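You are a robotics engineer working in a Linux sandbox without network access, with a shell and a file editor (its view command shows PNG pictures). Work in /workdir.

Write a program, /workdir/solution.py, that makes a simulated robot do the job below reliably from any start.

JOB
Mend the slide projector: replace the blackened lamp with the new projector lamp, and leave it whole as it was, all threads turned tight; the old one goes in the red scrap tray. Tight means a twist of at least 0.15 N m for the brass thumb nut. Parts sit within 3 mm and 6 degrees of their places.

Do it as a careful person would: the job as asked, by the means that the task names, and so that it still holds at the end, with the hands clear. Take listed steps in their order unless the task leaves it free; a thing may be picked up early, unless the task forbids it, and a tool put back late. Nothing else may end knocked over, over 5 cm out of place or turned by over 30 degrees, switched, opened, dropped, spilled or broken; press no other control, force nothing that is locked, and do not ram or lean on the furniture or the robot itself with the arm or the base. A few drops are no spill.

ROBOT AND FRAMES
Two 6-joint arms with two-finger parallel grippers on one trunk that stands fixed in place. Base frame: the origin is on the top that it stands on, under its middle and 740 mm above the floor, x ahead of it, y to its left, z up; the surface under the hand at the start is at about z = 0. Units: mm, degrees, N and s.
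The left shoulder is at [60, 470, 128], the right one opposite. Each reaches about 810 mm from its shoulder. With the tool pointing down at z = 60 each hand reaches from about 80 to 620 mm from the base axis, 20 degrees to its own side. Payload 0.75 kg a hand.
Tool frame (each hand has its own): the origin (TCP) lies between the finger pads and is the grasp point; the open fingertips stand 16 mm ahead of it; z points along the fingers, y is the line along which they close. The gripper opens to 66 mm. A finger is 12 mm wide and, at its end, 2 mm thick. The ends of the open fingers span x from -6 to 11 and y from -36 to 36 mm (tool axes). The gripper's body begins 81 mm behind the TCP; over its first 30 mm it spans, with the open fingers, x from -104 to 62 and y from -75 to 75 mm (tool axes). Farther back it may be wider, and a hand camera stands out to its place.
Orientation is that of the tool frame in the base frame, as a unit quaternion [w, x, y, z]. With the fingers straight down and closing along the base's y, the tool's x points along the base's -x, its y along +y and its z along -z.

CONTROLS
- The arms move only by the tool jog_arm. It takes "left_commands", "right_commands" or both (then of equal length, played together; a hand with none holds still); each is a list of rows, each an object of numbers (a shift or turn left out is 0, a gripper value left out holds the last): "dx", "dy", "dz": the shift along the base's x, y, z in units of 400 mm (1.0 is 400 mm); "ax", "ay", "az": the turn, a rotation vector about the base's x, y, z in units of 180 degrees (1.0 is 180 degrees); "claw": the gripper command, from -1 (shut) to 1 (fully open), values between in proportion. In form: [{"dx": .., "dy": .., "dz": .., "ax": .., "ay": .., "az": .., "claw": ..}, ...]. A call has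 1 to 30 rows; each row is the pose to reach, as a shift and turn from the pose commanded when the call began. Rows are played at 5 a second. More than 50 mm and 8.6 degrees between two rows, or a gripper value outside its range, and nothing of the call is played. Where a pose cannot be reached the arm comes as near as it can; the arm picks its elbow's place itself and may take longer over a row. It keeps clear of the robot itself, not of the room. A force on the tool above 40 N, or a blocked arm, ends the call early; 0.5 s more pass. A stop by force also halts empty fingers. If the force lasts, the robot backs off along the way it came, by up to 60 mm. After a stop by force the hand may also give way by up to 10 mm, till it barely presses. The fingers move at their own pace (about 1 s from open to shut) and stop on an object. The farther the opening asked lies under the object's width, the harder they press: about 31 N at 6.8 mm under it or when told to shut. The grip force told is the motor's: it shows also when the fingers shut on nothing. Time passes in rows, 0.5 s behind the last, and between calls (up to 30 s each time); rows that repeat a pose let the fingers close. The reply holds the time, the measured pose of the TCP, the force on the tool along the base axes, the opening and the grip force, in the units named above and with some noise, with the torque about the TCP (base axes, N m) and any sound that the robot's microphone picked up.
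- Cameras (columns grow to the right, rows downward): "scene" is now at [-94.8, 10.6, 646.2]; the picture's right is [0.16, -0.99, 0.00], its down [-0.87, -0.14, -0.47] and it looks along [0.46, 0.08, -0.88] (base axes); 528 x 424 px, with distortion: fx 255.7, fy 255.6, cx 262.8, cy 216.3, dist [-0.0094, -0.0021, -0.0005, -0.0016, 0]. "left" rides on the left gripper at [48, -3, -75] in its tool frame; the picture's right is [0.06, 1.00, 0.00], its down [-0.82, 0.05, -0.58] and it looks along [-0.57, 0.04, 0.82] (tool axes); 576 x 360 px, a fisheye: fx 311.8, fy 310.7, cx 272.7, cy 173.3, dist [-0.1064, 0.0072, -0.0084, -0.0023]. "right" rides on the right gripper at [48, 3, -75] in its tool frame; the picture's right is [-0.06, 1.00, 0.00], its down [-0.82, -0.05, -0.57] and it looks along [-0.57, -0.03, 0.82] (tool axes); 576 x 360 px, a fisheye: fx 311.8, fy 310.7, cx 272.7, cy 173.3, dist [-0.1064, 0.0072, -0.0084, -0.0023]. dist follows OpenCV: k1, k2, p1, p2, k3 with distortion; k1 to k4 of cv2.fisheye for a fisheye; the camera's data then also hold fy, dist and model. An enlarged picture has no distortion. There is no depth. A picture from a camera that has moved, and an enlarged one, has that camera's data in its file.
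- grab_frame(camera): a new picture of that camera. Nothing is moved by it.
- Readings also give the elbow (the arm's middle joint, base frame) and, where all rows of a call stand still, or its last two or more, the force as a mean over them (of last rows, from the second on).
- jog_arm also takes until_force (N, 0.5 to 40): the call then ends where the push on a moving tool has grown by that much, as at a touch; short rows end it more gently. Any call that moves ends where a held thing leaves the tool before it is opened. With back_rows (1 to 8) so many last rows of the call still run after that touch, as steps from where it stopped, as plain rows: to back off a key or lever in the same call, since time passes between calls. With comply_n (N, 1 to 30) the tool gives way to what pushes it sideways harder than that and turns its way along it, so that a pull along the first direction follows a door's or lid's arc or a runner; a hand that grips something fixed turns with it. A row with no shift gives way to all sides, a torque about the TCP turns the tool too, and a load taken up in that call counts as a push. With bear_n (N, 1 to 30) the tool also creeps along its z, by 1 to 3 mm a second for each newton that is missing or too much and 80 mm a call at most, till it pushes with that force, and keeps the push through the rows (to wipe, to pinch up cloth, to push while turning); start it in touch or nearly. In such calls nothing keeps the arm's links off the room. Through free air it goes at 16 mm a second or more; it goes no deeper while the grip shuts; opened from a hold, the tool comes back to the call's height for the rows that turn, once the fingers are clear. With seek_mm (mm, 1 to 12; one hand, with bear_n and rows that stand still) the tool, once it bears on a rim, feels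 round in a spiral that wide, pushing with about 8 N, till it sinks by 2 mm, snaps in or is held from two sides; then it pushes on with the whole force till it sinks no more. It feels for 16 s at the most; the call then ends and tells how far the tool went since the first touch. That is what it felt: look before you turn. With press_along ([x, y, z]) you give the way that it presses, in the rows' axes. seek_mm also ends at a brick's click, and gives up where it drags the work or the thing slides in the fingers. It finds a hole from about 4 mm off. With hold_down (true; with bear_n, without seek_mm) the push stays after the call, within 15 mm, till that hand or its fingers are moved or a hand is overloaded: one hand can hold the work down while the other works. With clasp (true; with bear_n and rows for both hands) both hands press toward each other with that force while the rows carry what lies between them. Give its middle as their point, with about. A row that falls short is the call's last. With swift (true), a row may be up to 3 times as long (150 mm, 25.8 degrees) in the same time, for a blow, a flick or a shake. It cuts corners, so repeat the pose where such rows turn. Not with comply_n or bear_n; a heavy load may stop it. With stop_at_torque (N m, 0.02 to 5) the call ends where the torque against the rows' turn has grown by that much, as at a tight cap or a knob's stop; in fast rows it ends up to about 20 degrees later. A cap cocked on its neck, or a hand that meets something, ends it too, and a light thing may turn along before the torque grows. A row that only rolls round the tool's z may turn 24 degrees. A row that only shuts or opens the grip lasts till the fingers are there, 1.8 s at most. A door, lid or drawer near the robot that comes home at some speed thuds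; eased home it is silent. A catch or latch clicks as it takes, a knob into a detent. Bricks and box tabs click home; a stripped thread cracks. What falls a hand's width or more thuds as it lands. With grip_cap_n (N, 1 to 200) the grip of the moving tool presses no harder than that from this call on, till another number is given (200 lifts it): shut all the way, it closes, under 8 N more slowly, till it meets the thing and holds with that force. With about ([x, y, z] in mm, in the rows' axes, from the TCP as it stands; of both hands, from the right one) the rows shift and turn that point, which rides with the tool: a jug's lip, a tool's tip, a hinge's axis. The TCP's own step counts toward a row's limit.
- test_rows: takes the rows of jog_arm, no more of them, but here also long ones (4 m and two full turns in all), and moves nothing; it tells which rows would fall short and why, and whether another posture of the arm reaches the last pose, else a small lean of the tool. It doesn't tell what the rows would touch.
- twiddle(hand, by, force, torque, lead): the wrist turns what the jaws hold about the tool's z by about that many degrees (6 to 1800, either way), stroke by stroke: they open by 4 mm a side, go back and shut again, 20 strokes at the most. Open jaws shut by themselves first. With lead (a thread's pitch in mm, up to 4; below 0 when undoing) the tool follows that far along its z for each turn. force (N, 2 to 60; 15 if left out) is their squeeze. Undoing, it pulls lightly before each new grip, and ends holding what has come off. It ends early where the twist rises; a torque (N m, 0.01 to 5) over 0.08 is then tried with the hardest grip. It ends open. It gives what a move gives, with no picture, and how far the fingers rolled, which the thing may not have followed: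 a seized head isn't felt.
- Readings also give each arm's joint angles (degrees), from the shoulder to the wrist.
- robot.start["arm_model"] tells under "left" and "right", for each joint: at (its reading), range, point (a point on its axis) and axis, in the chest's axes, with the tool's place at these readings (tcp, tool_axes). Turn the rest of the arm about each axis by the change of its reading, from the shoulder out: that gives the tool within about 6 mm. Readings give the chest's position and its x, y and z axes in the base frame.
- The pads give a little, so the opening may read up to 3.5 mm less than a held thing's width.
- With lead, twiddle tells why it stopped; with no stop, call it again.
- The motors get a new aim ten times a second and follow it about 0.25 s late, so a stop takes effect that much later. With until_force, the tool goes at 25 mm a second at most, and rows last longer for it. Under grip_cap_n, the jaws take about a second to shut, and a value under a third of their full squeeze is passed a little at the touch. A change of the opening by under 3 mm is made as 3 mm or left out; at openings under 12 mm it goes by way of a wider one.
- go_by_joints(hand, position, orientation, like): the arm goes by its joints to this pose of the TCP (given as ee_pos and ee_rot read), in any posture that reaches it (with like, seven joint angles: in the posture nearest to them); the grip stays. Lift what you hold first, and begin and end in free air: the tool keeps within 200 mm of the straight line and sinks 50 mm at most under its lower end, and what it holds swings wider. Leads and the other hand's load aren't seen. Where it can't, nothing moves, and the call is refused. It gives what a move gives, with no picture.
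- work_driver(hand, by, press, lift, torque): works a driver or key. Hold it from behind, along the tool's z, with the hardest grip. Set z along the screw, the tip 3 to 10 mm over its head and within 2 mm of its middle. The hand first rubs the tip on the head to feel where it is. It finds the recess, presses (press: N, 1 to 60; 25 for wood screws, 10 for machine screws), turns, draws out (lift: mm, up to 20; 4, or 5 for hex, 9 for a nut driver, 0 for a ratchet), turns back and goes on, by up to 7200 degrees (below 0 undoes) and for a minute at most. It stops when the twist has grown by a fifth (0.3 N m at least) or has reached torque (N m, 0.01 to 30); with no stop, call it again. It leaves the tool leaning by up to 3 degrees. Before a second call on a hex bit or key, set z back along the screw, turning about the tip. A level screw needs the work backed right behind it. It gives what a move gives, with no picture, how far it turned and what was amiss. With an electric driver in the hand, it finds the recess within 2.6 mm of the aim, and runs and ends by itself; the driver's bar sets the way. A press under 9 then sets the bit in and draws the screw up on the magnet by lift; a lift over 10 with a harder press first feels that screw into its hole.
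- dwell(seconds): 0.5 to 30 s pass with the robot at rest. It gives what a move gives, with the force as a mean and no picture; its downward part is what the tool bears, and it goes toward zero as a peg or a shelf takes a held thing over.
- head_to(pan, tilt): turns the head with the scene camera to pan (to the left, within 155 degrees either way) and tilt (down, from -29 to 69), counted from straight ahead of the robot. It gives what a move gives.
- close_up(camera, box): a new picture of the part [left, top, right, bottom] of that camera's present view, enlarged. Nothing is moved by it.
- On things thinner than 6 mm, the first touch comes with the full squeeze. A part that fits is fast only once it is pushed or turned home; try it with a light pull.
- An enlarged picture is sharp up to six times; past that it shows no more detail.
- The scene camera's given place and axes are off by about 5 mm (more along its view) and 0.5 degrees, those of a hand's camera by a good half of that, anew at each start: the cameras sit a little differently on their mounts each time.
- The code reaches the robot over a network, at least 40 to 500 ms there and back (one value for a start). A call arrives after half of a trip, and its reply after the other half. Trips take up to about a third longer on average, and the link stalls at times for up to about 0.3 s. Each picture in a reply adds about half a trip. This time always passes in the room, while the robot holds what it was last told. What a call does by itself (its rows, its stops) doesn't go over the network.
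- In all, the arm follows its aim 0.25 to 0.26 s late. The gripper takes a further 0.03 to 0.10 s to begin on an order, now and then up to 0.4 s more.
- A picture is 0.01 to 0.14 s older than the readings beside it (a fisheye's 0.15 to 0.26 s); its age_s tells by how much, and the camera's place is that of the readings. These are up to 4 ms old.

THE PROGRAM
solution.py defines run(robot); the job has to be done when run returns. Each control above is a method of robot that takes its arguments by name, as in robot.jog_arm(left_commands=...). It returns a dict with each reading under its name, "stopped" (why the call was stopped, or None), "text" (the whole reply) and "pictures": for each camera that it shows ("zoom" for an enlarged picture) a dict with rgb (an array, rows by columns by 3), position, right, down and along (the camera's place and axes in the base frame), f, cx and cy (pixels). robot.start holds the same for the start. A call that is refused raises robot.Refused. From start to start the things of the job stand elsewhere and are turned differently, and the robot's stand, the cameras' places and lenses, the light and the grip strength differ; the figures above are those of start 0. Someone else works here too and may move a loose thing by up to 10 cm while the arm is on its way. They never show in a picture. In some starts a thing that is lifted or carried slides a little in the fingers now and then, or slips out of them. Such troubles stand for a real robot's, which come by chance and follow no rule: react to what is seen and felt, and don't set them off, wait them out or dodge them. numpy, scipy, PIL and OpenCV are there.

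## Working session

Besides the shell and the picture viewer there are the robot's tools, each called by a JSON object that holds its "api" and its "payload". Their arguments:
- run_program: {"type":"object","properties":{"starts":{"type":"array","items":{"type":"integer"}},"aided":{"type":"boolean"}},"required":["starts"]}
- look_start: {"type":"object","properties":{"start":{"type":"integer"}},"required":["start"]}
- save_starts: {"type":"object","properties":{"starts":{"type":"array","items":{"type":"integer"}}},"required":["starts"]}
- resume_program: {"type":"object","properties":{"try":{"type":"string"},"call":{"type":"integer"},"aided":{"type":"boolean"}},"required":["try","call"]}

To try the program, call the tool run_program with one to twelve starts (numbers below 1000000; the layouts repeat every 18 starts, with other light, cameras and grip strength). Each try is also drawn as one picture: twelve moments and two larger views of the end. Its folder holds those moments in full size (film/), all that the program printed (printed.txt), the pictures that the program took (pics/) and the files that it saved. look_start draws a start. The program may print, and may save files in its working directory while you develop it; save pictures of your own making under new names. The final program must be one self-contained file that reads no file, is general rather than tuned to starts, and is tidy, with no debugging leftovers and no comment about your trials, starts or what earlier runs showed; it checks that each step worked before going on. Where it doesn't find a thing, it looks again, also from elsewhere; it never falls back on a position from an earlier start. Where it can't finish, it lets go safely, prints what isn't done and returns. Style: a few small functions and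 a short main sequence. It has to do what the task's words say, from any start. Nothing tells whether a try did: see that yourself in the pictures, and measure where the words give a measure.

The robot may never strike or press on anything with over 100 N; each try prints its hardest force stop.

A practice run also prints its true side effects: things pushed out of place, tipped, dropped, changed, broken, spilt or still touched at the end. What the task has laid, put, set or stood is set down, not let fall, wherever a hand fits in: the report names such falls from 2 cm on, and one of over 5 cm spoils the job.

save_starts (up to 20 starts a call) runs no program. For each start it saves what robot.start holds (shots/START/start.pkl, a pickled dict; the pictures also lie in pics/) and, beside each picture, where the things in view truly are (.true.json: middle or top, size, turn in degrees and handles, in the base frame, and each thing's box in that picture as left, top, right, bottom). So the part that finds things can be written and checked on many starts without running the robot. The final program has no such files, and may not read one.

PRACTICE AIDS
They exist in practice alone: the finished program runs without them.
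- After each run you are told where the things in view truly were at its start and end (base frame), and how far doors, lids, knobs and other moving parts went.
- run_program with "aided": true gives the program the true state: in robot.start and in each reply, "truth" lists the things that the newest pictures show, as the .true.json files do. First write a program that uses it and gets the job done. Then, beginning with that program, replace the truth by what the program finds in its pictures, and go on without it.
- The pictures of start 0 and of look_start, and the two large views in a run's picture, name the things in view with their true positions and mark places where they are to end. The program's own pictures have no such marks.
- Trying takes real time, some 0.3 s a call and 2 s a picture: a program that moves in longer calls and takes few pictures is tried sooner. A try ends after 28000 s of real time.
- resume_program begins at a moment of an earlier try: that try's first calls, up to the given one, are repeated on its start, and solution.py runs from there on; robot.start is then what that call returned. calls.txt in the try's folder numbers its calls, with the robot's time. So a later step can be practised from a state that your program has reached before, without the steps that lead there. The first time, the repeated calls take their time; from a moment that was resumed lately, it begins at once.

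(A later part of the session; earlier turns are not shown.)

{"api": "run_program", "payload": {"starts": [700048,700049,700050,700051,700052,700053,700054,700055,700056,700057,700058,700059]}}

```text
start 700048: the program ran to its end; ended at 901 s after 654 calls; force stops 0; side effects: none; picture: runs/073_start700048/film.png
truly, at the start (base frame, mm): slide projector middle [189.0, -67.0, 87.0], turned 69.0 degrees; lamp hood middle [166.0, -128.0, 107.0], turned 69.0 degrees; new projector lamp middle [203.0, 292.0, 24.0], turned 88.0 degrees; brass thumb nut middle [202.0, -142.0, 178.0], turned 69.0 degrees; brass thumb nut middle [131.0, -115.0, 178.0], turned 69.0 degrees; scrap top [224.0, -307.0, 4.0], turned 59.0 degrees; red scrap tray middle [224.0, -307.0, 15.0], turned 59.0 degrees; spare lamp parts board middle [202.0, 247.0, 11.0], turned 107.0 degrees
truly, at the end (base frame, mm): slide projector middle [189.0, -66.0, 87.0], turned 69.0 degrees; lamp hood middle [165.0, -128.0, 106.0], turned 69.0 degrees; new projector lamp middle [165.0, -128.0, 79.0], turned 85.0 degrees; brass thumb nut middle [201.0, -141.0, 178.0], turned 111.0 degrees; brass thumb nut middle [130.0, -114.0, 178.0], turned 105.0 degrees; blackened lamp middle [206.0, -310.0, 20.0], turned 14.0 degrees; scrap top [224.0, -307.0, 4.0], turned 59.0 degrees; red scrap tray middle [224.0, -307.0, 15.0], turned 59.0 degrees; toaster browning dial middle [320.0, -732.0, 38.0], turned to 100.0 degrees (shut 0.0, open 250.0); spare lamp parts board middle [202.0, 247.0, 11.0], turned 107.0 degrees; toaster cancel button middle [380.0, -735.0, 38.0], slid to -0.0 (shut 0.0, open 2.0); toaster lever middle [350.0, -841.0, 126.0], slid to -0.0 (shut 0.0,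 open 76.0)
truly, parts that move: toaster browning dial turns from 0 (shut) to 250 (open) degrees: 100 at the start, 100 to 100 on the way, 100 at the end; toaster cancel button slides from 0 (shut) to 2 (open) mm: -0 at the start, -0 to -0 on the way, -0 at the end; toaster lever slides from 0 (shut) to 76 (open) mm: -0 at the start, -0 to -0 on the way, -0 at the end
Done.

start 700049: the program ran to its end; ended at 1242 s after 778 calls; force stops 0; side effects: none; picture: runs/073_start700049/film.png
truly, at the start (base frame, mm): slide projector middle [253.0, 118.0, 87.0], turned 13.0 degrees; lamp hood middle [189.0, 103.0, 107.0], turned 13.0 degrees; new projector lamp middle [335.0, 381.0, 16.0], turned -60.0 degrees; brass thumb nut middle [197.0, 66.0, 178.0], turned 13.0 degrees; brass thumb nut middle [180.0, 140.0, 178.0], turned 13.0 degrees; scrap top [61.0, -152.0, 4.0], turned 82.0 degrees; spare lamp parts board middle [433.0, 258.0, 11.0], turned 56.0 degrees
truly, at the end (base frame, mm): slide projector middle [253.0, 118.0, 87.0], turned 13.0 degrees; lamp hood middle [189.0, 103.0, 106.0], turned 13.0 degrees; new projector lamp middle [189.0, 103.0, 79.0], turned 48.0 degrees; brass thumb nut middle [197.0, 66.0, 178.0], turned 44.0 degrees; brass thumb nut middle [180.0, 140.0, 178.0], turned 53.0 degrees; blackened lamp middle [68.0, -155.0, 20.0], turned -8.0 degrees; scrap top [61.0, -151.0, 4.0], turned 82.0 degrees; spare lamp parts board middle [433.0, 258.0, 11.0], turned 56.0 degrees
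Done.

start 700050: the program ran to its end; ended at 1053 s after 685 calls; force stops 0; side effects: none; picture: runs/073_start700050/film.png
truly, at the start (base frame, mm): slide projector middle [181.0, -22.0, 87.0], turned 84.0 degrees; lamp hood middle [174.0, -88.0, 107.0], turned 84.0 degrees; new projector lamp middle [109.0, 261.0, 24.0], turned -17.0 degrees; brass thumb nut middle [212.0, -92.0, 178.0], turned 84.0 degrees; brass thumb nut middle [137.0, -84.0, 178.0], turned 84.0 degrees; scrap top [155.0, -295.0, 4.0], turned 56.0 degrees; red scrap tray middle [155.0, -295.0, 15.0], turned 56.0 degrees; spare lamp parts board middle [80.0, 252.0, 11.0], turned 65.0 degrees
truly, at the end (base frame, mm): slide projector middle [182.0, -22.0, 87.0], turned 84.0 degrees; lamp hood middle [176.0, -87.0, 106.0], turned 84.0 degrees; new projector lamp middle [174.0, -88.0, 79.0], turned 154.0 degrees; brass thumb nut middle [212.0, -92.0, 178.0], turned 121.0 degrees; brass thumb nut middle [137.0, -84.0, 178.0], turned 124.0 degrees; blackened lamp middle [151.0, -299.0, 20.0], turned 115.0 degrees; scrap top [155.0, -295.0, 4.0], turned 56.0 degrees; toaster browning dial middle [270.0, -682.0, 38.0], turned to 100.0 degrees (shut 0.0, open 250.0); toaster cancel button middle [330.0, -685.0, 38.0], slid to -0.0 (shut 0.0, open 2.0); toaster lever middle [300.0, -791.0, 126.0], slid to -0.0 (shut 0.0, open 76.0); red scrap tray middle [155.0, -295.0, 15.0], turned 56.0 degrees; toaster middle [300.0, -822.0, 95.0], turned 180.0 degrees; spare lamp parts board middle [79.0, 252.0, 11.0], turned 65.0 degrees
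truly, parts that move: toaster browning dial turns from 0 (shut) to 250 (open) degrees: 100 at the start, 100 to 100 on the way, 100 at the end; toaster cancel button slides from 0 (shut) to 2 (open) mm: -0 at the start, -0 to -0 on the way, -0 at the end; toaster lever slides from 0 (shut) to 76 (open) mm: -0 at the start, -0 to -0 on the way, -0 at the end
Done.

start 700051: the program ran to its end; ended at 1087 s after 813 calls; force stops 0; side effects: none; picture: runs/073_start700051/film.png
truly, at the start (base frame, mm): slide projector middle [215.0, 105.0, 87.0], turned 19.0 degrees; lamp hood middle [152.0, 84.0, 107.0], turned 19.0 degrees; new projector lamp middle [417.0, 273.0, 24.0], turned 12.0 degrees; brass thumb nut middle [164.0, 48.0, 178.0], turned 19.0 degrees; brass thumb nut middle [140.0, 120.0, 178.0], turned 19.0 degrees; scrap top [20.0, -179.0, 4.0], turned 42.0 degrees; spare lamp parts board middle [467.0, 273.0, 11.0], turned 43.0 degrees
truly, at the end (base frame, mm): slide projector middle [215.0, 105.0, 87.0], turned 19.0 degrees; lamp hood middle [152.0, 83.0, 106.0], turned 19.0 degrees; new projector lamp middle [152.0, 84.0, 79.0], turned 101.0 degrees; brass thumb nut middle [164.0, 48.0, 178.0], turned 57.0 degrees; brass thumb nut middle [140.0, 120.0, 178.0], turned 64.0 degrees; blackened lamp middle [20.0, -175.0, 20.0], turned 133.0 degrees; scrap top [20.0, -178.0, 4.0], turned 42.0 degrees; spare lamp parts board middle [467.0, 273.0, 11.0], turned 43.0 degrees
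truly, parts that move: toaster browning dial turns from 0 (shut) to 250 (open) degrees: 100 at the start, 100 to 100 on the way, 100 at the end; toaster cancel button slides from 0 (shut) to 2 (open) mm: -0 at the start, -0 to -0 on the way, -0 at the end
Trouble: the heat baffle is not where it should be
Trouble: the hood is not where it should be
Done.

start 700052: the program ran to its end; ended at 1206 s after 759 calls; force stops 0; side effects: none; picture: runs/073_start700052/film.png
truly, at the start (base frame, mm): slide projector middle [216.0, 128.0, 87.0], turned 2.0 degrees; lamp hood middle [150.0, 125.0, 107.0], turned 2.0 degrees; new projector lamp middle [428.0, 285.0, 24.0], turned -30.0 degrees; brass thumb nut middle [151.0, 87.0, 178.0], turned 2.0 degrees; brass thumb nut middle [148.0, 163.0, 178.0], turned 2.0 degrees; scrap top [31.0, -219.0, 4.0], turned 9.0 degrees; spare lamp parts board middle [459.0, 251.0, 11.0], turned 24.0 degrees
truly, at the end (base frame, mm): slide projector middle [216.0, 128.0, 87.0], turned 2.0 degrees; lamp hood middle [149.0, 125.0, 106.0], turned 2.0 degrees; new projector lamp middle [150.0, 125.0, 79.0], turned -120.0 degrees; brass thumb nut middle [151.0, 87.0, 178.0], turned 31.0 degrees; brass thumb nut middle [148.0, 163.0, 178.0], turned 44.0 degrees; blackened lamp middle [36.0, -224.0, 20.0], turned 99.0 degrees; scrap top [31.0, -218.0, 4.0], turned 9.0 degrees; spare lamp parts board middle [459.0, 251.0, 11.0], turned 24.0 degrees
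truly, parts that move: toaster browning dial turns from 0 (shut) to 250 (open) degrees: 100 at the start, 100 to 100 on the way, 100 at the end; toaster cancel button slides from 0 (shut) to 2 (open) mm: -0 at the start, -0 to -0 on the way, -0 at the end; toaster lever slides from 0 (shut) to 76 (open) mm: -0 at the start, -0 to -0 on the way, -0 at the end
Trouble: the new lamp is not where it should be
Done.

start 700053: the program ran to its end; ended at 539 s after 371 calls; force stops 0; side effects: none; picture: runs/073_start700053/film.png
truly, at the start (base frame, mm): slide projector middle [219.0, 84.0, 87.0], turned -117.0 degrees; lamp hood middle [249.0, 143.0, 107.0], turned -117.0 degrees; new projector lamp middle [268.0, -227.0, 24.0], turned -141.0 degrees; brass thumb nut middle [215.0, 160.0, 178.0], turned -117.0 degrees; brass thumb nut middle [283.0, 126.0, 178.0], turned -117.0 degrees; scrap top [332.0, 326.0, 4.0], turned -62.0 degrees; red scrap tray middle [332.0, 326.0, 15.0], turned -62.0 degrees; spare lamp parts board middle [301.0, -228.0, 11.0], turned -59.0 degrees; projector leaflet middle [612.0, 389.0, 133.0], turned -83.0 degrees
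truly, at the end (base frame, mm): slide projector middle [219.0, 84.0, 87.0], turned -117.0 degrees; lamp chimney middle [249.0, 143.0, 84.0], turned -118.0 degrees; copper heat baffle middle [370.0, 227.0, 10.0], turned 29.0 degrees; lamp hood middle [164.0, 279.0, 73.0], turned -118.0 degrees; new projector lamp middle [268.0, -227.0, 24.0], turned -141.0 degrees; brass thumb nut middle [107.0, 200.0, 16.0], turned -59.0 degrees; brass thumb nut middle [66.0, 121.0, 16.0], turned -76.0 degrees; blackened lamp middle [249.0, 143.0, 79.0], turned -117.0 degrees; scrap top [333.0, 329.0, 4.0], turned -61.0 degrees; red scrap tray middle [333.0, 329.0, 15.0], turned -61.0 degrees; spare lamp parts board middle [301.0, -228.0, 11.0], turned -59.0 degrees; projector leaflet middle [612.0, 389.0, 133.0], turned -83.0 degrees
truly, parts that move: toaster browning dial turns from 0 (shut) to 250 (open) degrees: 100 at the start, 100 to 100 on the way, 100 at the end
Trouble: the heat baffle is not where it should be
Trouble: the projector is not where it should be
Trouble: the projector is not where it should be
Trouble: the projector is not where it should be
Trouble: the projector is not where it should be
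Trouble: the projector is not where it should be
Trouble: the projector is not where it should be
Not done: take off the heat baffle, take off the chimney, take out the old lamp, fit the new lamp, fit the chimney, fit the heat baffle, fit the hood, fit the thumb nut, fit the thumb nut, scrap the old lamp, draw back

start 700054: the program ran to its end; ended at 1187 s after 839 calls; force stops 0; side effects: none; picture: runs/073_start700054/film.png
truly, at the start (base frame, mm): slide projector middle [199.0, -66.0, 87.0], turned -49.0 degrees; lamp hood middle [155.0, -16.0, 107.0], turned -49.0 degrees; new projector lamp middle [103.0, -280.0, 24.0], turned -77.0 degrees; brass thumb nut middle [127.0, -41.0, 178.0], turned -49.0 degrees; brass thumb nut middle [184.0, 9.0, 178.0], turned -49.0 degrees; scrap top [51.0, 254.0, 4.0], turned -85.0 degrees; projector leaflet middle [389.0, 338.0, 133.0], turned -93.0 degrees; spare lamp parts board middle [111.0, -311.0, 11.0], turned -114.0 degrees; red scrap tray middle [51.0, 254.0, 15.0], turned -85.0 degrees
truly, at the end (base frame, mm): slide projector middle [187.0, -72.0, 87.0], turned -39.0 degrees; lamp hood middle [136.0, -31.0, 106.0], turned -40.0 degrees; new projector lamp middle [136.0, -30.0, 79.0], turned -131.0 degrees; brass thumb nut middle [111.0, -60.0, 178.0], turned -84.0 degrees; brass thumb nut middle [160.0, -1.0, 178.0], turned -44.0 degrees; blackened lamp middle [62.0, 251.0, 20.0], turned 5.0 degrees; scrap top [51.0, 254.0, 4.0], turned -85.0 degrees; projector leaflet middle [389.0, 338.0, 133.0], turned -93.0 degrees; spare lamp parts board middle [111.0, -312.0, 11.0], turned -114.0 degrees
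truly, parts that move: toaster browning dial turns from 0 (shut) to 250 (open) degrees: 100 at the start, 100 to 100 on the way, 100 at the end; toaster cancel button slides from 0 (shut) to 2 (open) mm: -0 at the start, -0 to -0 on the way, -0 at the end
Trouble: the thumb nut is not where it should be
Trouble: the right hand is caught
Trouble: the right hand is caught
Trouble: the right hand is caught
Done.

start 700055: the program ran to its end; ended at 932 s after 644 calls; force stops 0; side effects: none; picture: runs/073_start700055/film.png
truly, at the start (base frame, mm): slide projector middle [160.0, 110.0, 87.0], turned -81.0 degrees; lamp hood middle [150.0, 176.0, 107.0], turned -81.0 degrees; new projector lamp middle [177.0, -152.0, 16.0], turned -74.0 degrees; brass thumb nut middle [112.0, 170.0, 178.0], turned -81.0 degrees; brass thumb nut middle [187.0, 181.0, 178.0], turned -81.0 degrees; scrap top [226.0, 348.0, 4.0], turned -114.0 degrees; projector leaflet middle [550.0, 386.0, 133.0], turned -98.0 degrees; red scrap tray middle [226.0, 348.0, 15.0], turned -114.0 degrees; spare lamp parts board middle [233.0, -308.0, 11.0], turned -79.0 degrees
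truly, at the end (base frame, mm): slide projector middle [160.0, 110.0, 87.0], turned -81.0 degrees; lamp hood middle [151.0, 177.0, 106.0], turned -81.0 degrees; new projector lamp middle [150.0, 176.0, 79.0], turned -10.0 degrees; brass thumb nut middle [113.0, 170.0, 178.0], turned -35.0 degrees; brass thumb nut middle [188.0, 181.0, 178.0], turned -83.0 degrees; blackened lamp middle [222.0, 343.0, 20.0], turned 138.0 degrees; scrap top [226.0, 348.0, 4.0], turned -114.0 degrees; red scrap tray middle [226.0, 348.0, 15.0], turned -114.0 degrees; spare lamp parts board middle [233.0, -308.0, 11.0], turned -79.0 degrees; projector leaflet middle [550.0, 386.0, 133.0], turned -98.0 degrees
truly, parts that move: toaster browning dial turns from 0 (shut) to 250 (open) degrees: 100 at the start, 100 to 100 on the way, 100 at the end; typewriter Q key slides from 0 (shut) to 10 (open) mm: -0 at the start, -0 to -0 on the way, -0 at the end
Done.

start 700056: the program ran to its end; ended at 1014 s after 638 calls; force stops 0; side effects: none; picture: runs/073_start700056/film.png
truly, at the start (base frame, mm): slide projector middle [149.0, 99.0, 87.0], turned -87.0 degrees; lamp hood middle [146.0, 164.0, 107.0], turned -87.0 degrees; new projector lamp middle [234.0, -230.0, 24.0], turned -48.0 degrees; brass thumb nut middle [108.0, 163.0, 178.0], turned -87.0 degrees; brass thumb nut middle [184.0, 166.0, 178.0], turned -87.0 degrees; scrap top [260.0, 330.0, 4.0], turned -104.0 degrees; red scrap tray middle [260.0, 330.0, 15.0], turned -104.0 degrees; projector leaflet middle [563.0, 394.0, 133.0], turned -96.0 degrees; spare lamp parts board middle [268.0, -240.0, 11.0], turned -69.0 degrees
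truly, at the end (base frame, mm): slide projector middle [149.0, 98.0, 87.0], turned -87.0 degrees; lamp hood middle [147.0, 164.0, 106.0], turned -87.0 degrees; new projector lamp middle [146.0, 164.0, 79.0], turned -21.0 degrees; brass thumb nut middle [108.0, 163.0, 178.0], turned -43.0 degrees; brass thumb nut middle [184.0, 166.0, 178.0], turned -42.0 degrees; blackened lamp middle [260.0, 324.0, 20.0], turned 149.0 degrees; scrap top [260.0, 329.0, 4.0], turned -104.0 degrees; red scrap tray middle [260.0, 329.0, 15.0], turned -104.0 degrees; projector leaflet middle [563.0, 394.0, 133.0], turned -96.0 degrees; spare lamp parts board middle [268.0, -240.0, 11.0], turned -70.0 degrees
truly, parts that move: toaster browning dial turns from 0 (shut) to 250 (open) degrees: 100 at the start, 100 to 100 on the way, 100 at the end; toaster cancel button slides from 0 (shut) to 2 (open) mm: -0 at the start, -0 to -0 on the way, -0 at the end
Done.

start 700057: the program ran to its end; ended at 959 s after 685 calls; force stops 0; side effects: none; picture: runs/073_start700057/film.png
truly, at the start (base frame, mm): slide projector middle [185.0, 13.0, 87.0], turned -84.0 degrees; lamp hood middle [179.0, 79.0, 107.0], turned -84.0 degrees; new projector lamp middle [196.0, -228.0, 24.0], turned -127.0 degrees; brass thumb nut middle [141.0, 75.0, 178.0], turned -84.0 degrees; brass thumb nut middle [217.0, 83.0, 178.0], turned -84.0 degrees; scrap top [173.0, 290.0, 4.0], turned -111.0 degrees; red scrap tray middle [173.0, 290.0, 15.0], turned -111.0 degrees; spare lamp parts board middle [169.0, -263.0, 11.0], turned -74.0 degrees; projector leaflet middle [555.0, 399.0, 133.0], turned -96.0 degrees
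truly, at the end (base frame, mm): slide projector middle [185.0, 13.0, 87.0], turned -84.0 degrees; lamp hood middle [180.0, 78.0, 106.0], turned -84.0 degrees; new projector lamp middle [179.0, 79.0, 79.0], turned -7.0 degrees; brass thumb nut middle [141.0, 75.0, 178.0], turned -40.0 degrees; brass thumb nut middle [217.0, 83.0, 178.0], turned -42.0 degrees; blackened lamp middle [174.0, 300.0, 20.0], turned -37.0 degrees; scrap top [173.0, 291.0, 4.0], turned -111.0 degrees; projector leaflet middle [555.0, 399.0, 133.0], turned -96.0 degrees; red scrap tray middle [173.0, 291.0, 15.0], turned -111.0 degrees; spare lamp parts board middle [169.0, -264.0, 11.0], turned -75.0 degrees; toaster browning dial middle [80.0, 732.0, 38.0], turned to 100.0 degrees (shut 0.0, open 250.0)
truly, parts that move: toaster browning dial turns from 0 (shut) to 250 (open) degrees: 100 at the start, 100 to 100 on the way, 100 at the end
Trouble: the heat baffle is not where it should be
Done.

start 700058: the program ran to its end; ended at 1056 s after 672 calls; force stops 0; side effects: none; picture: runs/073_start700058/film.png
truly, at the start (base frame, mm): slide projector middle [246.0, 37.0, 87.0], turned -114.0 degrees; lamp hood middle [273.0, 97.0, 107.0], turned -114.0 degrees; new projector lamp middle [270.0, -278.0, 24.0], turned 91.0 degrees; brass thumb nut middle [239.0, 113.0, 178.0], turned -114.0 degrees; brass thumb nut middle [308.0, 81.0, 178.0], turned -114.0 degrees; scrap top [223.0, 345.0, 4.0], turned -68.0 degrees; red scrap tray middle [223.0, 345.0, 15.0], turned -68.0 degrees; spare lamp parts board middle [233.0, -244.0, 11.0], turned -77.0 degrees; projector leaflet middle [543.0, 413.0, 133.0], turned -89.0 degrees
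truly, at the end (base frame, mm): slide projector middle [246.0, 37.0, 87.0], turned -114.0 degrees; lamp hood middle [273.0, 97.0, 106.0], turned -114.0 degrees; new projector lamp middle [273.0, 97.0, 79.0], turned -32.0 degrees; brass thumb nut middle [239.0, 113.0, 178.0], turned -67.0 degrees; brass thumb nut middle [308.0, 81.0, 178.0], turned -73.0 degrees; blackened lamp middle [232.0, 335.0, 20.0], turned -22.0 degrees; scrap top [224.0, 345.0, 4.0], turned -68.0 degrees; red scrap tray middle [224.0, 345.0, 15.0], turned -68.0 degrees; projector leaflet middle [543.0, 413.0, 133.0], turned -89.0 degrees; spare lamp parts board middle [233.0, -243.0, 11.0], turned -77.0 degrees
Done.

start 700059: the program ran to its end; ended at 1064 s after 768 calls; force stops 0; side effects: none; picture: runs/073_start700059/film.png
truly, at the start (base frame, mm): slide projector middle [161.0, 0.0, 87.0], turned -79.0 degrees; lamp hood middle [149.0, 65.0, 107.0], turned -79.0 degrees; new projector lamp middle [92.0, -307.0, 24.0], turned -164.0 degrees; brass thumb nut middle [111.0, 58.0, 178.0], turned -79.0 degrees; brass thumb nut middle [186.0, 72.0, 178.0], turned -79.0 degrees; scrap top [70.0, 252.0, 4.0], turned -116.0 degrees; projector leaflet middle [407.0, 361.0, 133.0], turned -88.0 degrees; red scrap tray middle [70.0, 252.0, 15.0], turned -116.0 degrees; spare lamp parts board middle [117.0, -282.0, 11.0], turned -102.0 degrees
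truly, at the end (base frame, mm): slide projector middle [162.0, 1.0, 87.0], turned -79.0 degrees; lamp hood middle [150.0, 65.0, 106.0], turned -78.0 degrees; brass thumb nut middle [112.0, 58.0, 178.0], turned -35.0 degrees; brass thumb nut middle [186.0, 73.0, 178.0], turned 162.0 degrees; blackened lamp middle [76.0, 249.0, 20.0], turned -56.0 degrees; scrap top [70.0, 254.0, 4.0], turned -117.0 degrees; projector leaflet middle [407.0, 361.0, 133.0], turned -88.0 degrees; spare lamp parts board middle [117.0, -282.0, 11.0], turned -102.0 degrees
truly, parts that move: toaster browning dial turns from 0 (shut) to 250 (open) degrees: 100 at the start, 100 to 100 on the way, 100 at the end
Trouble: the thumb nut is not where it should be
Done.
```

```bash
cd /workdir && cmp solution.py final_073.py && echo same && wc -l solution.py && ls runs 2>/dev/null | tail -5; ls
```

```text
same
2300 solution.py
073_start700055
073_start700056
073_start700057
073_start700058
073_start700059
batool.py
cl.sh
dev.py
e1.py
e2.py
ed.py
exp_common.py
fake.py
fake2.py
fake3.py
final_048.py
final_056.py
final_057.py
final_068.py
final_071.py
final_073.py
fits.py
lg.sh
mk.py
mkdrop.sh
mkexp.sh
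mkres.py
mktop.sh
mont.py
o1.txt
o2.txt
off.py
old
pics
probe.py
runs
sheet.py
shots
slides.py
solution.py
src
src_024
src_029
src_034
src_038
src_041
src_042
src_046
src_049
src_056
src_057
src_068
src_071
src_073
start0
sum.sh
t1.py
t10.py
t11.py
t12.py
t13.py
t14.py
t15.py
t16.py
t17.py
t18.py
t19.py
t2.py
t20.py
t21.py
t22.py
t23.py
t24.py
t25.py
t26.py
t27.py
t28.py
t3.py
t4.py
t5.py
t6.py
t7.py
t8.py
t9.py
tw.sh
unused.py
x1.py
x2.py
x3.py
x4.py
x5.py
x6.py
xdrop.py
xledge.py
xtop.py
xtq.py
xw.py
xwall.py
zdev.py
```

```bash
cd /workdir && cat runs/073_start700053/printed.txt; echo; wc -l runs/073_start700053/calls.txt; ls runs/073_start700053 runs/073_start700053/film; cat cl.sh; cat mont.py; cat src/i_main.py
```

```text
Trouble: the heat baffle is not where it should be
Trouble: the projector is not where it should be
Trouble: the projector is not where it should be
Trouble: the projector is not where it should be
Trouble: the projector is not where it should be
Trouble: the projector is not where it should be
Trouble: the projector is not where it should be
Not done: take off the heat baffle, take off the chimney, take out the old lamp, fit the new lamp, fit the chimney, fit the heat baffle, fit the hood, fit the thumb nut, fit the thumb nut, scrap the old lamp, draw back

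371 runs/073_start700053/calls.txt
runs/073_start700053:
calls.txt
film
film.png
pics
printed.txt
solution.py

runs/073_start700053/film:
00_0s.png
01_105s.png
02_264s.png
03_331s.png
04_374s.png
05_406s.png
06_452s.png
07_462s.png
08_490s.png
09_502s.png
10_512s.png
11_539s.png
#!/bin/bash
awk -v a=$2 -v b=$3 '$1>=a && $1<=b {printf "%s %s %s;", $1,$2,substr($4,1,3)}' /workdir/runs/$1/calls.txt; echo
"""mont.py RUN first last out [width] : the pictures taken in calls first..last, labelled by call"""
import sys,glob,os
from PIL import Image, ImageDraw
run=sys.argv[1]; lo,hi=int(sys.argv[2]),int(sys.argv[3])
fs=sorted(glob.glob(f'runs/{run}/pics/*.png'),key=lambda f:int(os.path.basename(f).split('_')[0]))
fs=[f for f in fs if not os.path.basename(f).startswith('000')]
cs=[l.split() for l in open(f'runs/{run}/calls.txt') if 'close_up' in l or 'grab_frame' in l]
sel=[(f,c) for f,c in zip(fs,cs) if lo<=int(c[0])<=hi]
W=int(sys.argv[5]) if len(sys.argv)>5 else 260; H=W; n=len(sel); c=1560//W; r=(n+c-1)//c
im=Image.new('RGB',(W*min(c,n),H*r))
for i,(f,k) in enumerate(sel):
    p=Image.open(f).convert('RGB'); p.thumbnail((W,H))
    ImageDraw.Draw(p).text((3,3),f'c{k[0]} {k[1]}s '+os.path.basename(f)[:-4],fill=(255,255,0))
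    im.paste(p,(W*(i%c),H*(i//c)))
im.save(sys.argv[4])
print(n,len(fs),len(cs))


# ---------------------------------------------------------------- the job

def lifts_by(bench, part, hold):
    """Whether the main arm has the reach and the room to lift a part off the projector by that hold."""
    goals = [raised(part.now() @ hold.T, height) for height in (0, CLEAR + 5 - part.seat[2, 3])]
    rating = rate_path(bench, bench.main, goals, hold.width, [*bench.nuts, bench.hood, part])
    return rating is not None and rating[0] > -4


def prepare(bench):
    survey(bench)
    for part in (bench.hood, bench.baffle):
        part.holds = [hold for hold in part.holds if lifts_by(bench, part, hold)] or part.holds
    reserve(bench)


def take_off(bench, part):
    if part.on is bench.projector:
        (unscrew if part in bench.nuts else pick)(bench, bench.main, part)
    elif part.on is None and not part.on_table():
        pick_up(bench, part)
    if part.on in bench.arms:
        park(bench, part.on, shared=part.on is not bench.main)


def throw_out(bench, lamp, can_wait=False):
    """Get the lamp into the tray. If it can wait, it may stay on the table till there is more room round it."""
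    for _ in range(8):
        arm = next_arm(bench, lamp)
        if in_tray(bench, lamp):
            bench.reserved = []
            return
        if lamp.on is bench.projector:
            pick(bench, bench.main, lamp)
        elif lamp.on is None:
            pick_up(bench, lamp)
        elif lamp.on is arm and not by_foot(lamp):
            scrap(bench, arm)
        elif not (by_top(lamp) and hand_over(bench, lamp.on, lamp.side_holds[:12])):
            park(bench, lamp.on, shared=True)
    if not (can_wait and lamp.on is None):
        raise Trouble('the old lamp is not in the tray')


def put_on(bench, part):
    arm = bench.main
    rest(bench, bench.other(arm))
    if part.on is not bench.projector:
        fetch(bench, part)
    elif part not in bench.nuts:
        pick(bench, arm, part)
    if part in bench.nuts:
        screw_on(bench, arm, part)
    else:
        seat(bench, arm)
    far, turn = misfit(bench, arm, part)
    if far > 2.4 or turn > 4:
        raise Trouble('the %s does not sit right' % part.name)


def steps_of(bench):
    """The job as (words, step, its arguments)."""
    covers = [*bench.nuts, bench.hood, bench.baffle, bench.chimney]
    return [('look round', prepare, ()),
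            *[('take off the ' + part.name, take_off, (part,)) for part in covers],
            ('take out the old lamp', throw_out, (bench.old, True)),
            *[('fit the ' + part.name, put_on, (part,)) for part in (bench.new, *reversed(covers))],
            ('scrap the old lamp', throw_out, (bench.old,)),
            ('draw back', draw_back, ())]


def withdraw(arm):
    """Draw an empty hand back along its fingers; if they catch, try again with another opening."""
    goal = backed(arm.now(), 35)
    if arm.joints_for(goal, arm.q) is None:
        return
    for width in (arm.width + 10, arm.width - 4) if arm.width > 15 else (0, 25):
        arm.jaws(width)
        if arm.feel(goal, -goal[:3, 2], 6, step=6) < 8:
            return arm.jaws(max(width, 30))
    raise Trouble('the %s hand is caught' % arm.side)


def back_off(bench, arm):
    if arm.held:
        at_projector = norm((arm.held.middle() - bench.projector.now()[:3, 3])[:2]) < 50
        with suppress(Trouble):
            arm.go(raised(arm.now(), max(CLEAR - arm.held.now()[2, 3], 0) if at_projector else 25), 6)
    elif np.abs(arm.q - REST).max() > 8:
        withdraw(arm)


def recover(bench):
    """After a trouble: draw the hands back, and find what was lost."""
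    for arm in bench.arms:
        back_off(bench, arm)
    for thing in bench.things:
        if thing.lost:
            find_again(bench, thing)
            thing.lost = False


def attempt(bench, step, arguments, tries=7):
    """Tells whether the step got done."""
    for count in range(tries):
        for arm in bench.arms:
            arm.barred = arm.barred if count % 3 else []
        try:
            if count:
                recover(bench)
            step(bench, *arguments)
            return True
        except (Trouble, bench.robot.Refused, ValueError, IndexError) as trouble:
            print('Trouble:', trouble)
    return False


def give_up(bench):
    """Set down what is held, on a free place or else right below the hand, and draw back."""
    for arm in bench.arms:
        if arm.held and not attempt(bench, park, (arm,), 2) and arm.held:
            with suppress(Trouble, bench.robot.Refused):
                arm.feel(raised(arm.now(), -arm.now()[2, 3]), -UP, 3)
                let_go(arm, None)
    attempt(bench, draw_back, (), 2)


def run(robot):
    bench = Bench(robot)
    steps = steps_of(bench)
    for i, (_, step, arguments) in enumerate(steps):
        if not attempt(bench, step, arguments):
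            give_up(bench)
            print('Not done:', ', '.join(what for what, _, _ in steps[i:]))
            return
    print('Done.')
```

```bash
cd /workdir && cut -c1-170 runs/073_start700053/calls.txt | tail -150
```

```text
222 330.6 s head_to
223 330.6 s grab_frame
224 330.7 s grab_frame
225 333.5 s head_to
226 333.5 s grab_frame
227 335.8 s go_by_joints
228 335.8 s grab_frame
229 337.1 s close_up
230 340.4 s go_by_joints
231 340.5 s close_up
232 340.7 s close_up
233 342.4 s close_up
234 342.6 s close_up
235 344.5 s close_up
236 344.6 s close_up
237 346.4 s grab_frame
238 346.6 s close_up
239 351.1 s grab_frame
240 351.4 s close_up
241 358.0 s head_to
242 358.2 s grab_frame
243 358.3 s grab_frame
244 360.2 s head_to
245 360.3 s grab_frame
246 360.4 s grab_frame
247 360.6 s close_up
248 361.8 s close_up
249 366.6 s head_to
250 366.6 s grab_frame
251 366.7 s grab_frame
252 367.0 s close_up
253 374.1 s head_to
254 374.2 s grab_frame
255 374.3 s grab_frame
256 377.0 s head_to
257 377.1 s grab_frame
258 379.3 s go_by_joints
259 379.4 s grab_frame
260 380.7 s close_up
261 384.2 s go_by_joints
262 384.2 s close_up
263 384.4 s close_up
264 386.3 s close_up
265 386.4 s close_up
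266 388.3 s close_up
267 388.5 s close_up
268 390.3 s grab_frame
269 390.6 s close_up
270 395.1 s grab_frame
271 395.3 s close_up
272 400.2 s close_up
273 403.7 s head_to
274 403.8 s grab_frame
275 403.9 s grab_frame
276 405.8 s head_to
277 405.8 s grab_frame
278 405.9 s grab_frame
279 406.2 s close_up
280 407.3 s close_up
281 411.9 s head_to
282 412.0 s grab_frame
283 412.1 s grab_frame
284 412.3 s close_up
285 419.6 s head_to
286 419.7 s grab_frame
287 419.8 s grab_frame
288 422.5 s head_to
289 422.6 s grab_frame
290 424.8 s go_by_joints
291 424.8 s grab_frame
292 426.2 s close_up
293 427.5 s close_up
294 429.5 s close_up
295 431.2 s close_up
296 434.9 s go_by_joints
297 435.0 s close_up
298 435.2 s close_up
299 437.0 s close_up
300 437.2 s close_up
301 439.1 s close_up
302 439.2 s close_up
303 441.0 s grab_frame
304 441.2 s close_up
305 445.6 s grab_frame
306 445.9 s close_up
307 452.4 s head_to
308 452.4 s grab_frame
309 452.5 s grab_frame
310 454.5 s head_to
311 454.5 s grab_frame
312 454.6 s grab_frame
313 454.9 s close_up
314 457.0 s close_up
315 461.8 s head_to
316 461.8 s grab_frame
317 461.9 s grab_frame
318 462.1 s close_up
319 469.2 s head_to
320 469.2 s grab_frame
321 469.3 s grab_frame
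322 472.1 s head_to
323 472.1 s grab_frame
324 474.3 s go_by_joints
325 474.4 s grab_frame
326 475.6 s close_up
327 476.9 s close_up
328 478.7 s close_up
329 480.2 s close_up
330 484.1 s go_by_joints
331 484.1 s close_up
332 484.3 s close_up
333 486.1 s close_up
334 486.3 s close_up
335 488.1 s close_up
336 488.3 s close_up
337 490.0 s grab_frame
338 490.2 s close_up
339 495.0 s grab_frame
340 495.2 s close_up
341 501.7 s head_to
342 501.7 s grab_frame
343 501.8 s grab_frame
344 503.8 s head_to
345 503.8 s grab_frame
346 503.9 s grab_frame
347 504.1 s close_up
348 505.3 s close_up
349 506.7 s close_up
350 511.5 s head_to
351 511.6 s grab_frame
352 511.7 s grab_frame
353 511.9 s close_up
354 519.0 s head_to
355 519.1 s grab_frame
356 519.2 s grab_frame
357 521.9 s head_to
358 521.9 s grab_frame
359 524.2 s go_by_joints
360 524.2 s grab_frame
361 525.5 s close_up
362 527.0 s close_up
363 529.0 s close_up
364 530.4 s close_up
365 534.5 s go_by_joints
366 534.5 s close_up
367 534.7 s close_up
368 536.5 s close_up
369 536.7 s close_up
370 538.4 s close_up
371 538.6 s close_up
```

```bash
cd /workdir && ./cl.sh 073_start700053 120 225; python3 mont.py 073_start700053 150 245 pics/a.png 260
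```

```text
120 202.4 jog;121 203.3 jog;122 203.4 clo;123 206.0 jog;124 206.7 go_;125 211.1 jog;126 211.9 go_;127 213.8 jog;128 214.6 go_;129 214.7 clo;130 216.1 jog;131 217.1 jog;132 218.1 jog;133 219.1 jog;134 220.0 jog;135 220.8 jog;136 221.8 jog;137 222.6 jog;138 223.5 jog;139 225.1 jog;140 225.2 clo;141 226.3 jog;142 227.5 go_;143 231.0 go_;144 231.1 clo;145 232.0 jog;146 233.2 jog;147 233.2 clo;148 234.1 jog;149 235.3 jog;150 236.3 jog;151 237.1 jog;152 238.2 jog;153 239.0 jog;154 241.4 jog;155 245.3 jog;156 245.4 clo;157 250.5 jog;158 251.3 go_;159 255.9 jog;160 256.7 go_;161 256.7 clo;162 258.2 jog;163 259.1 jog;164 260.1 jog;165 261.1 jog;166 262.1 jog;167 263.0 jog;168 264.0 jog;169 265.0 jog;170 265.8 jog;171 266.7 jog;172 268.1 jog;173 268.2 clo;174 269.2 jog;175 270.7 go_;176 270.8 clo;177 271.8 jog;178 272.9 jog;179 273.0 clo;180 274.1 jog;181 275.1 jog;182 275.9 jog;183 277.1 jog;184 277.8 jog;185 280.0 jog;186 280.8 jog;187 281.5 jog;188 283.1 jog;189 283.2 clo;190 285.5 jog;191 286.2 jog;192 287.2 jog;193 288.2 jog;194 289.2 jog;195 290.1 jog;196 291.1 jog;197 291.9 jog;198 293.1 jog;199 295.1 go_;200 295.1 clo;201 295.4 clo;202 297.5 clo;203 297.7 clo;204 299.9 clo;205 300.1 clo;206 302.2 gra;207 302.4 clo;208 307.7 gra;209 307.9 clo;210 314.4 hea;211 314.5 gra;212 314.6 gra;213 316.5 hea;214 316.6 gra;215 316.7 gra;216 316.9 clo;217 317.8 clo;218 322.6 hea;219 322.6 gra;220 322.7 gra;221 323.0 clo;222 330.6 hea;223 330.6 gra;224 330.7 gra;225 333.5 hea;
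43 172 172
```

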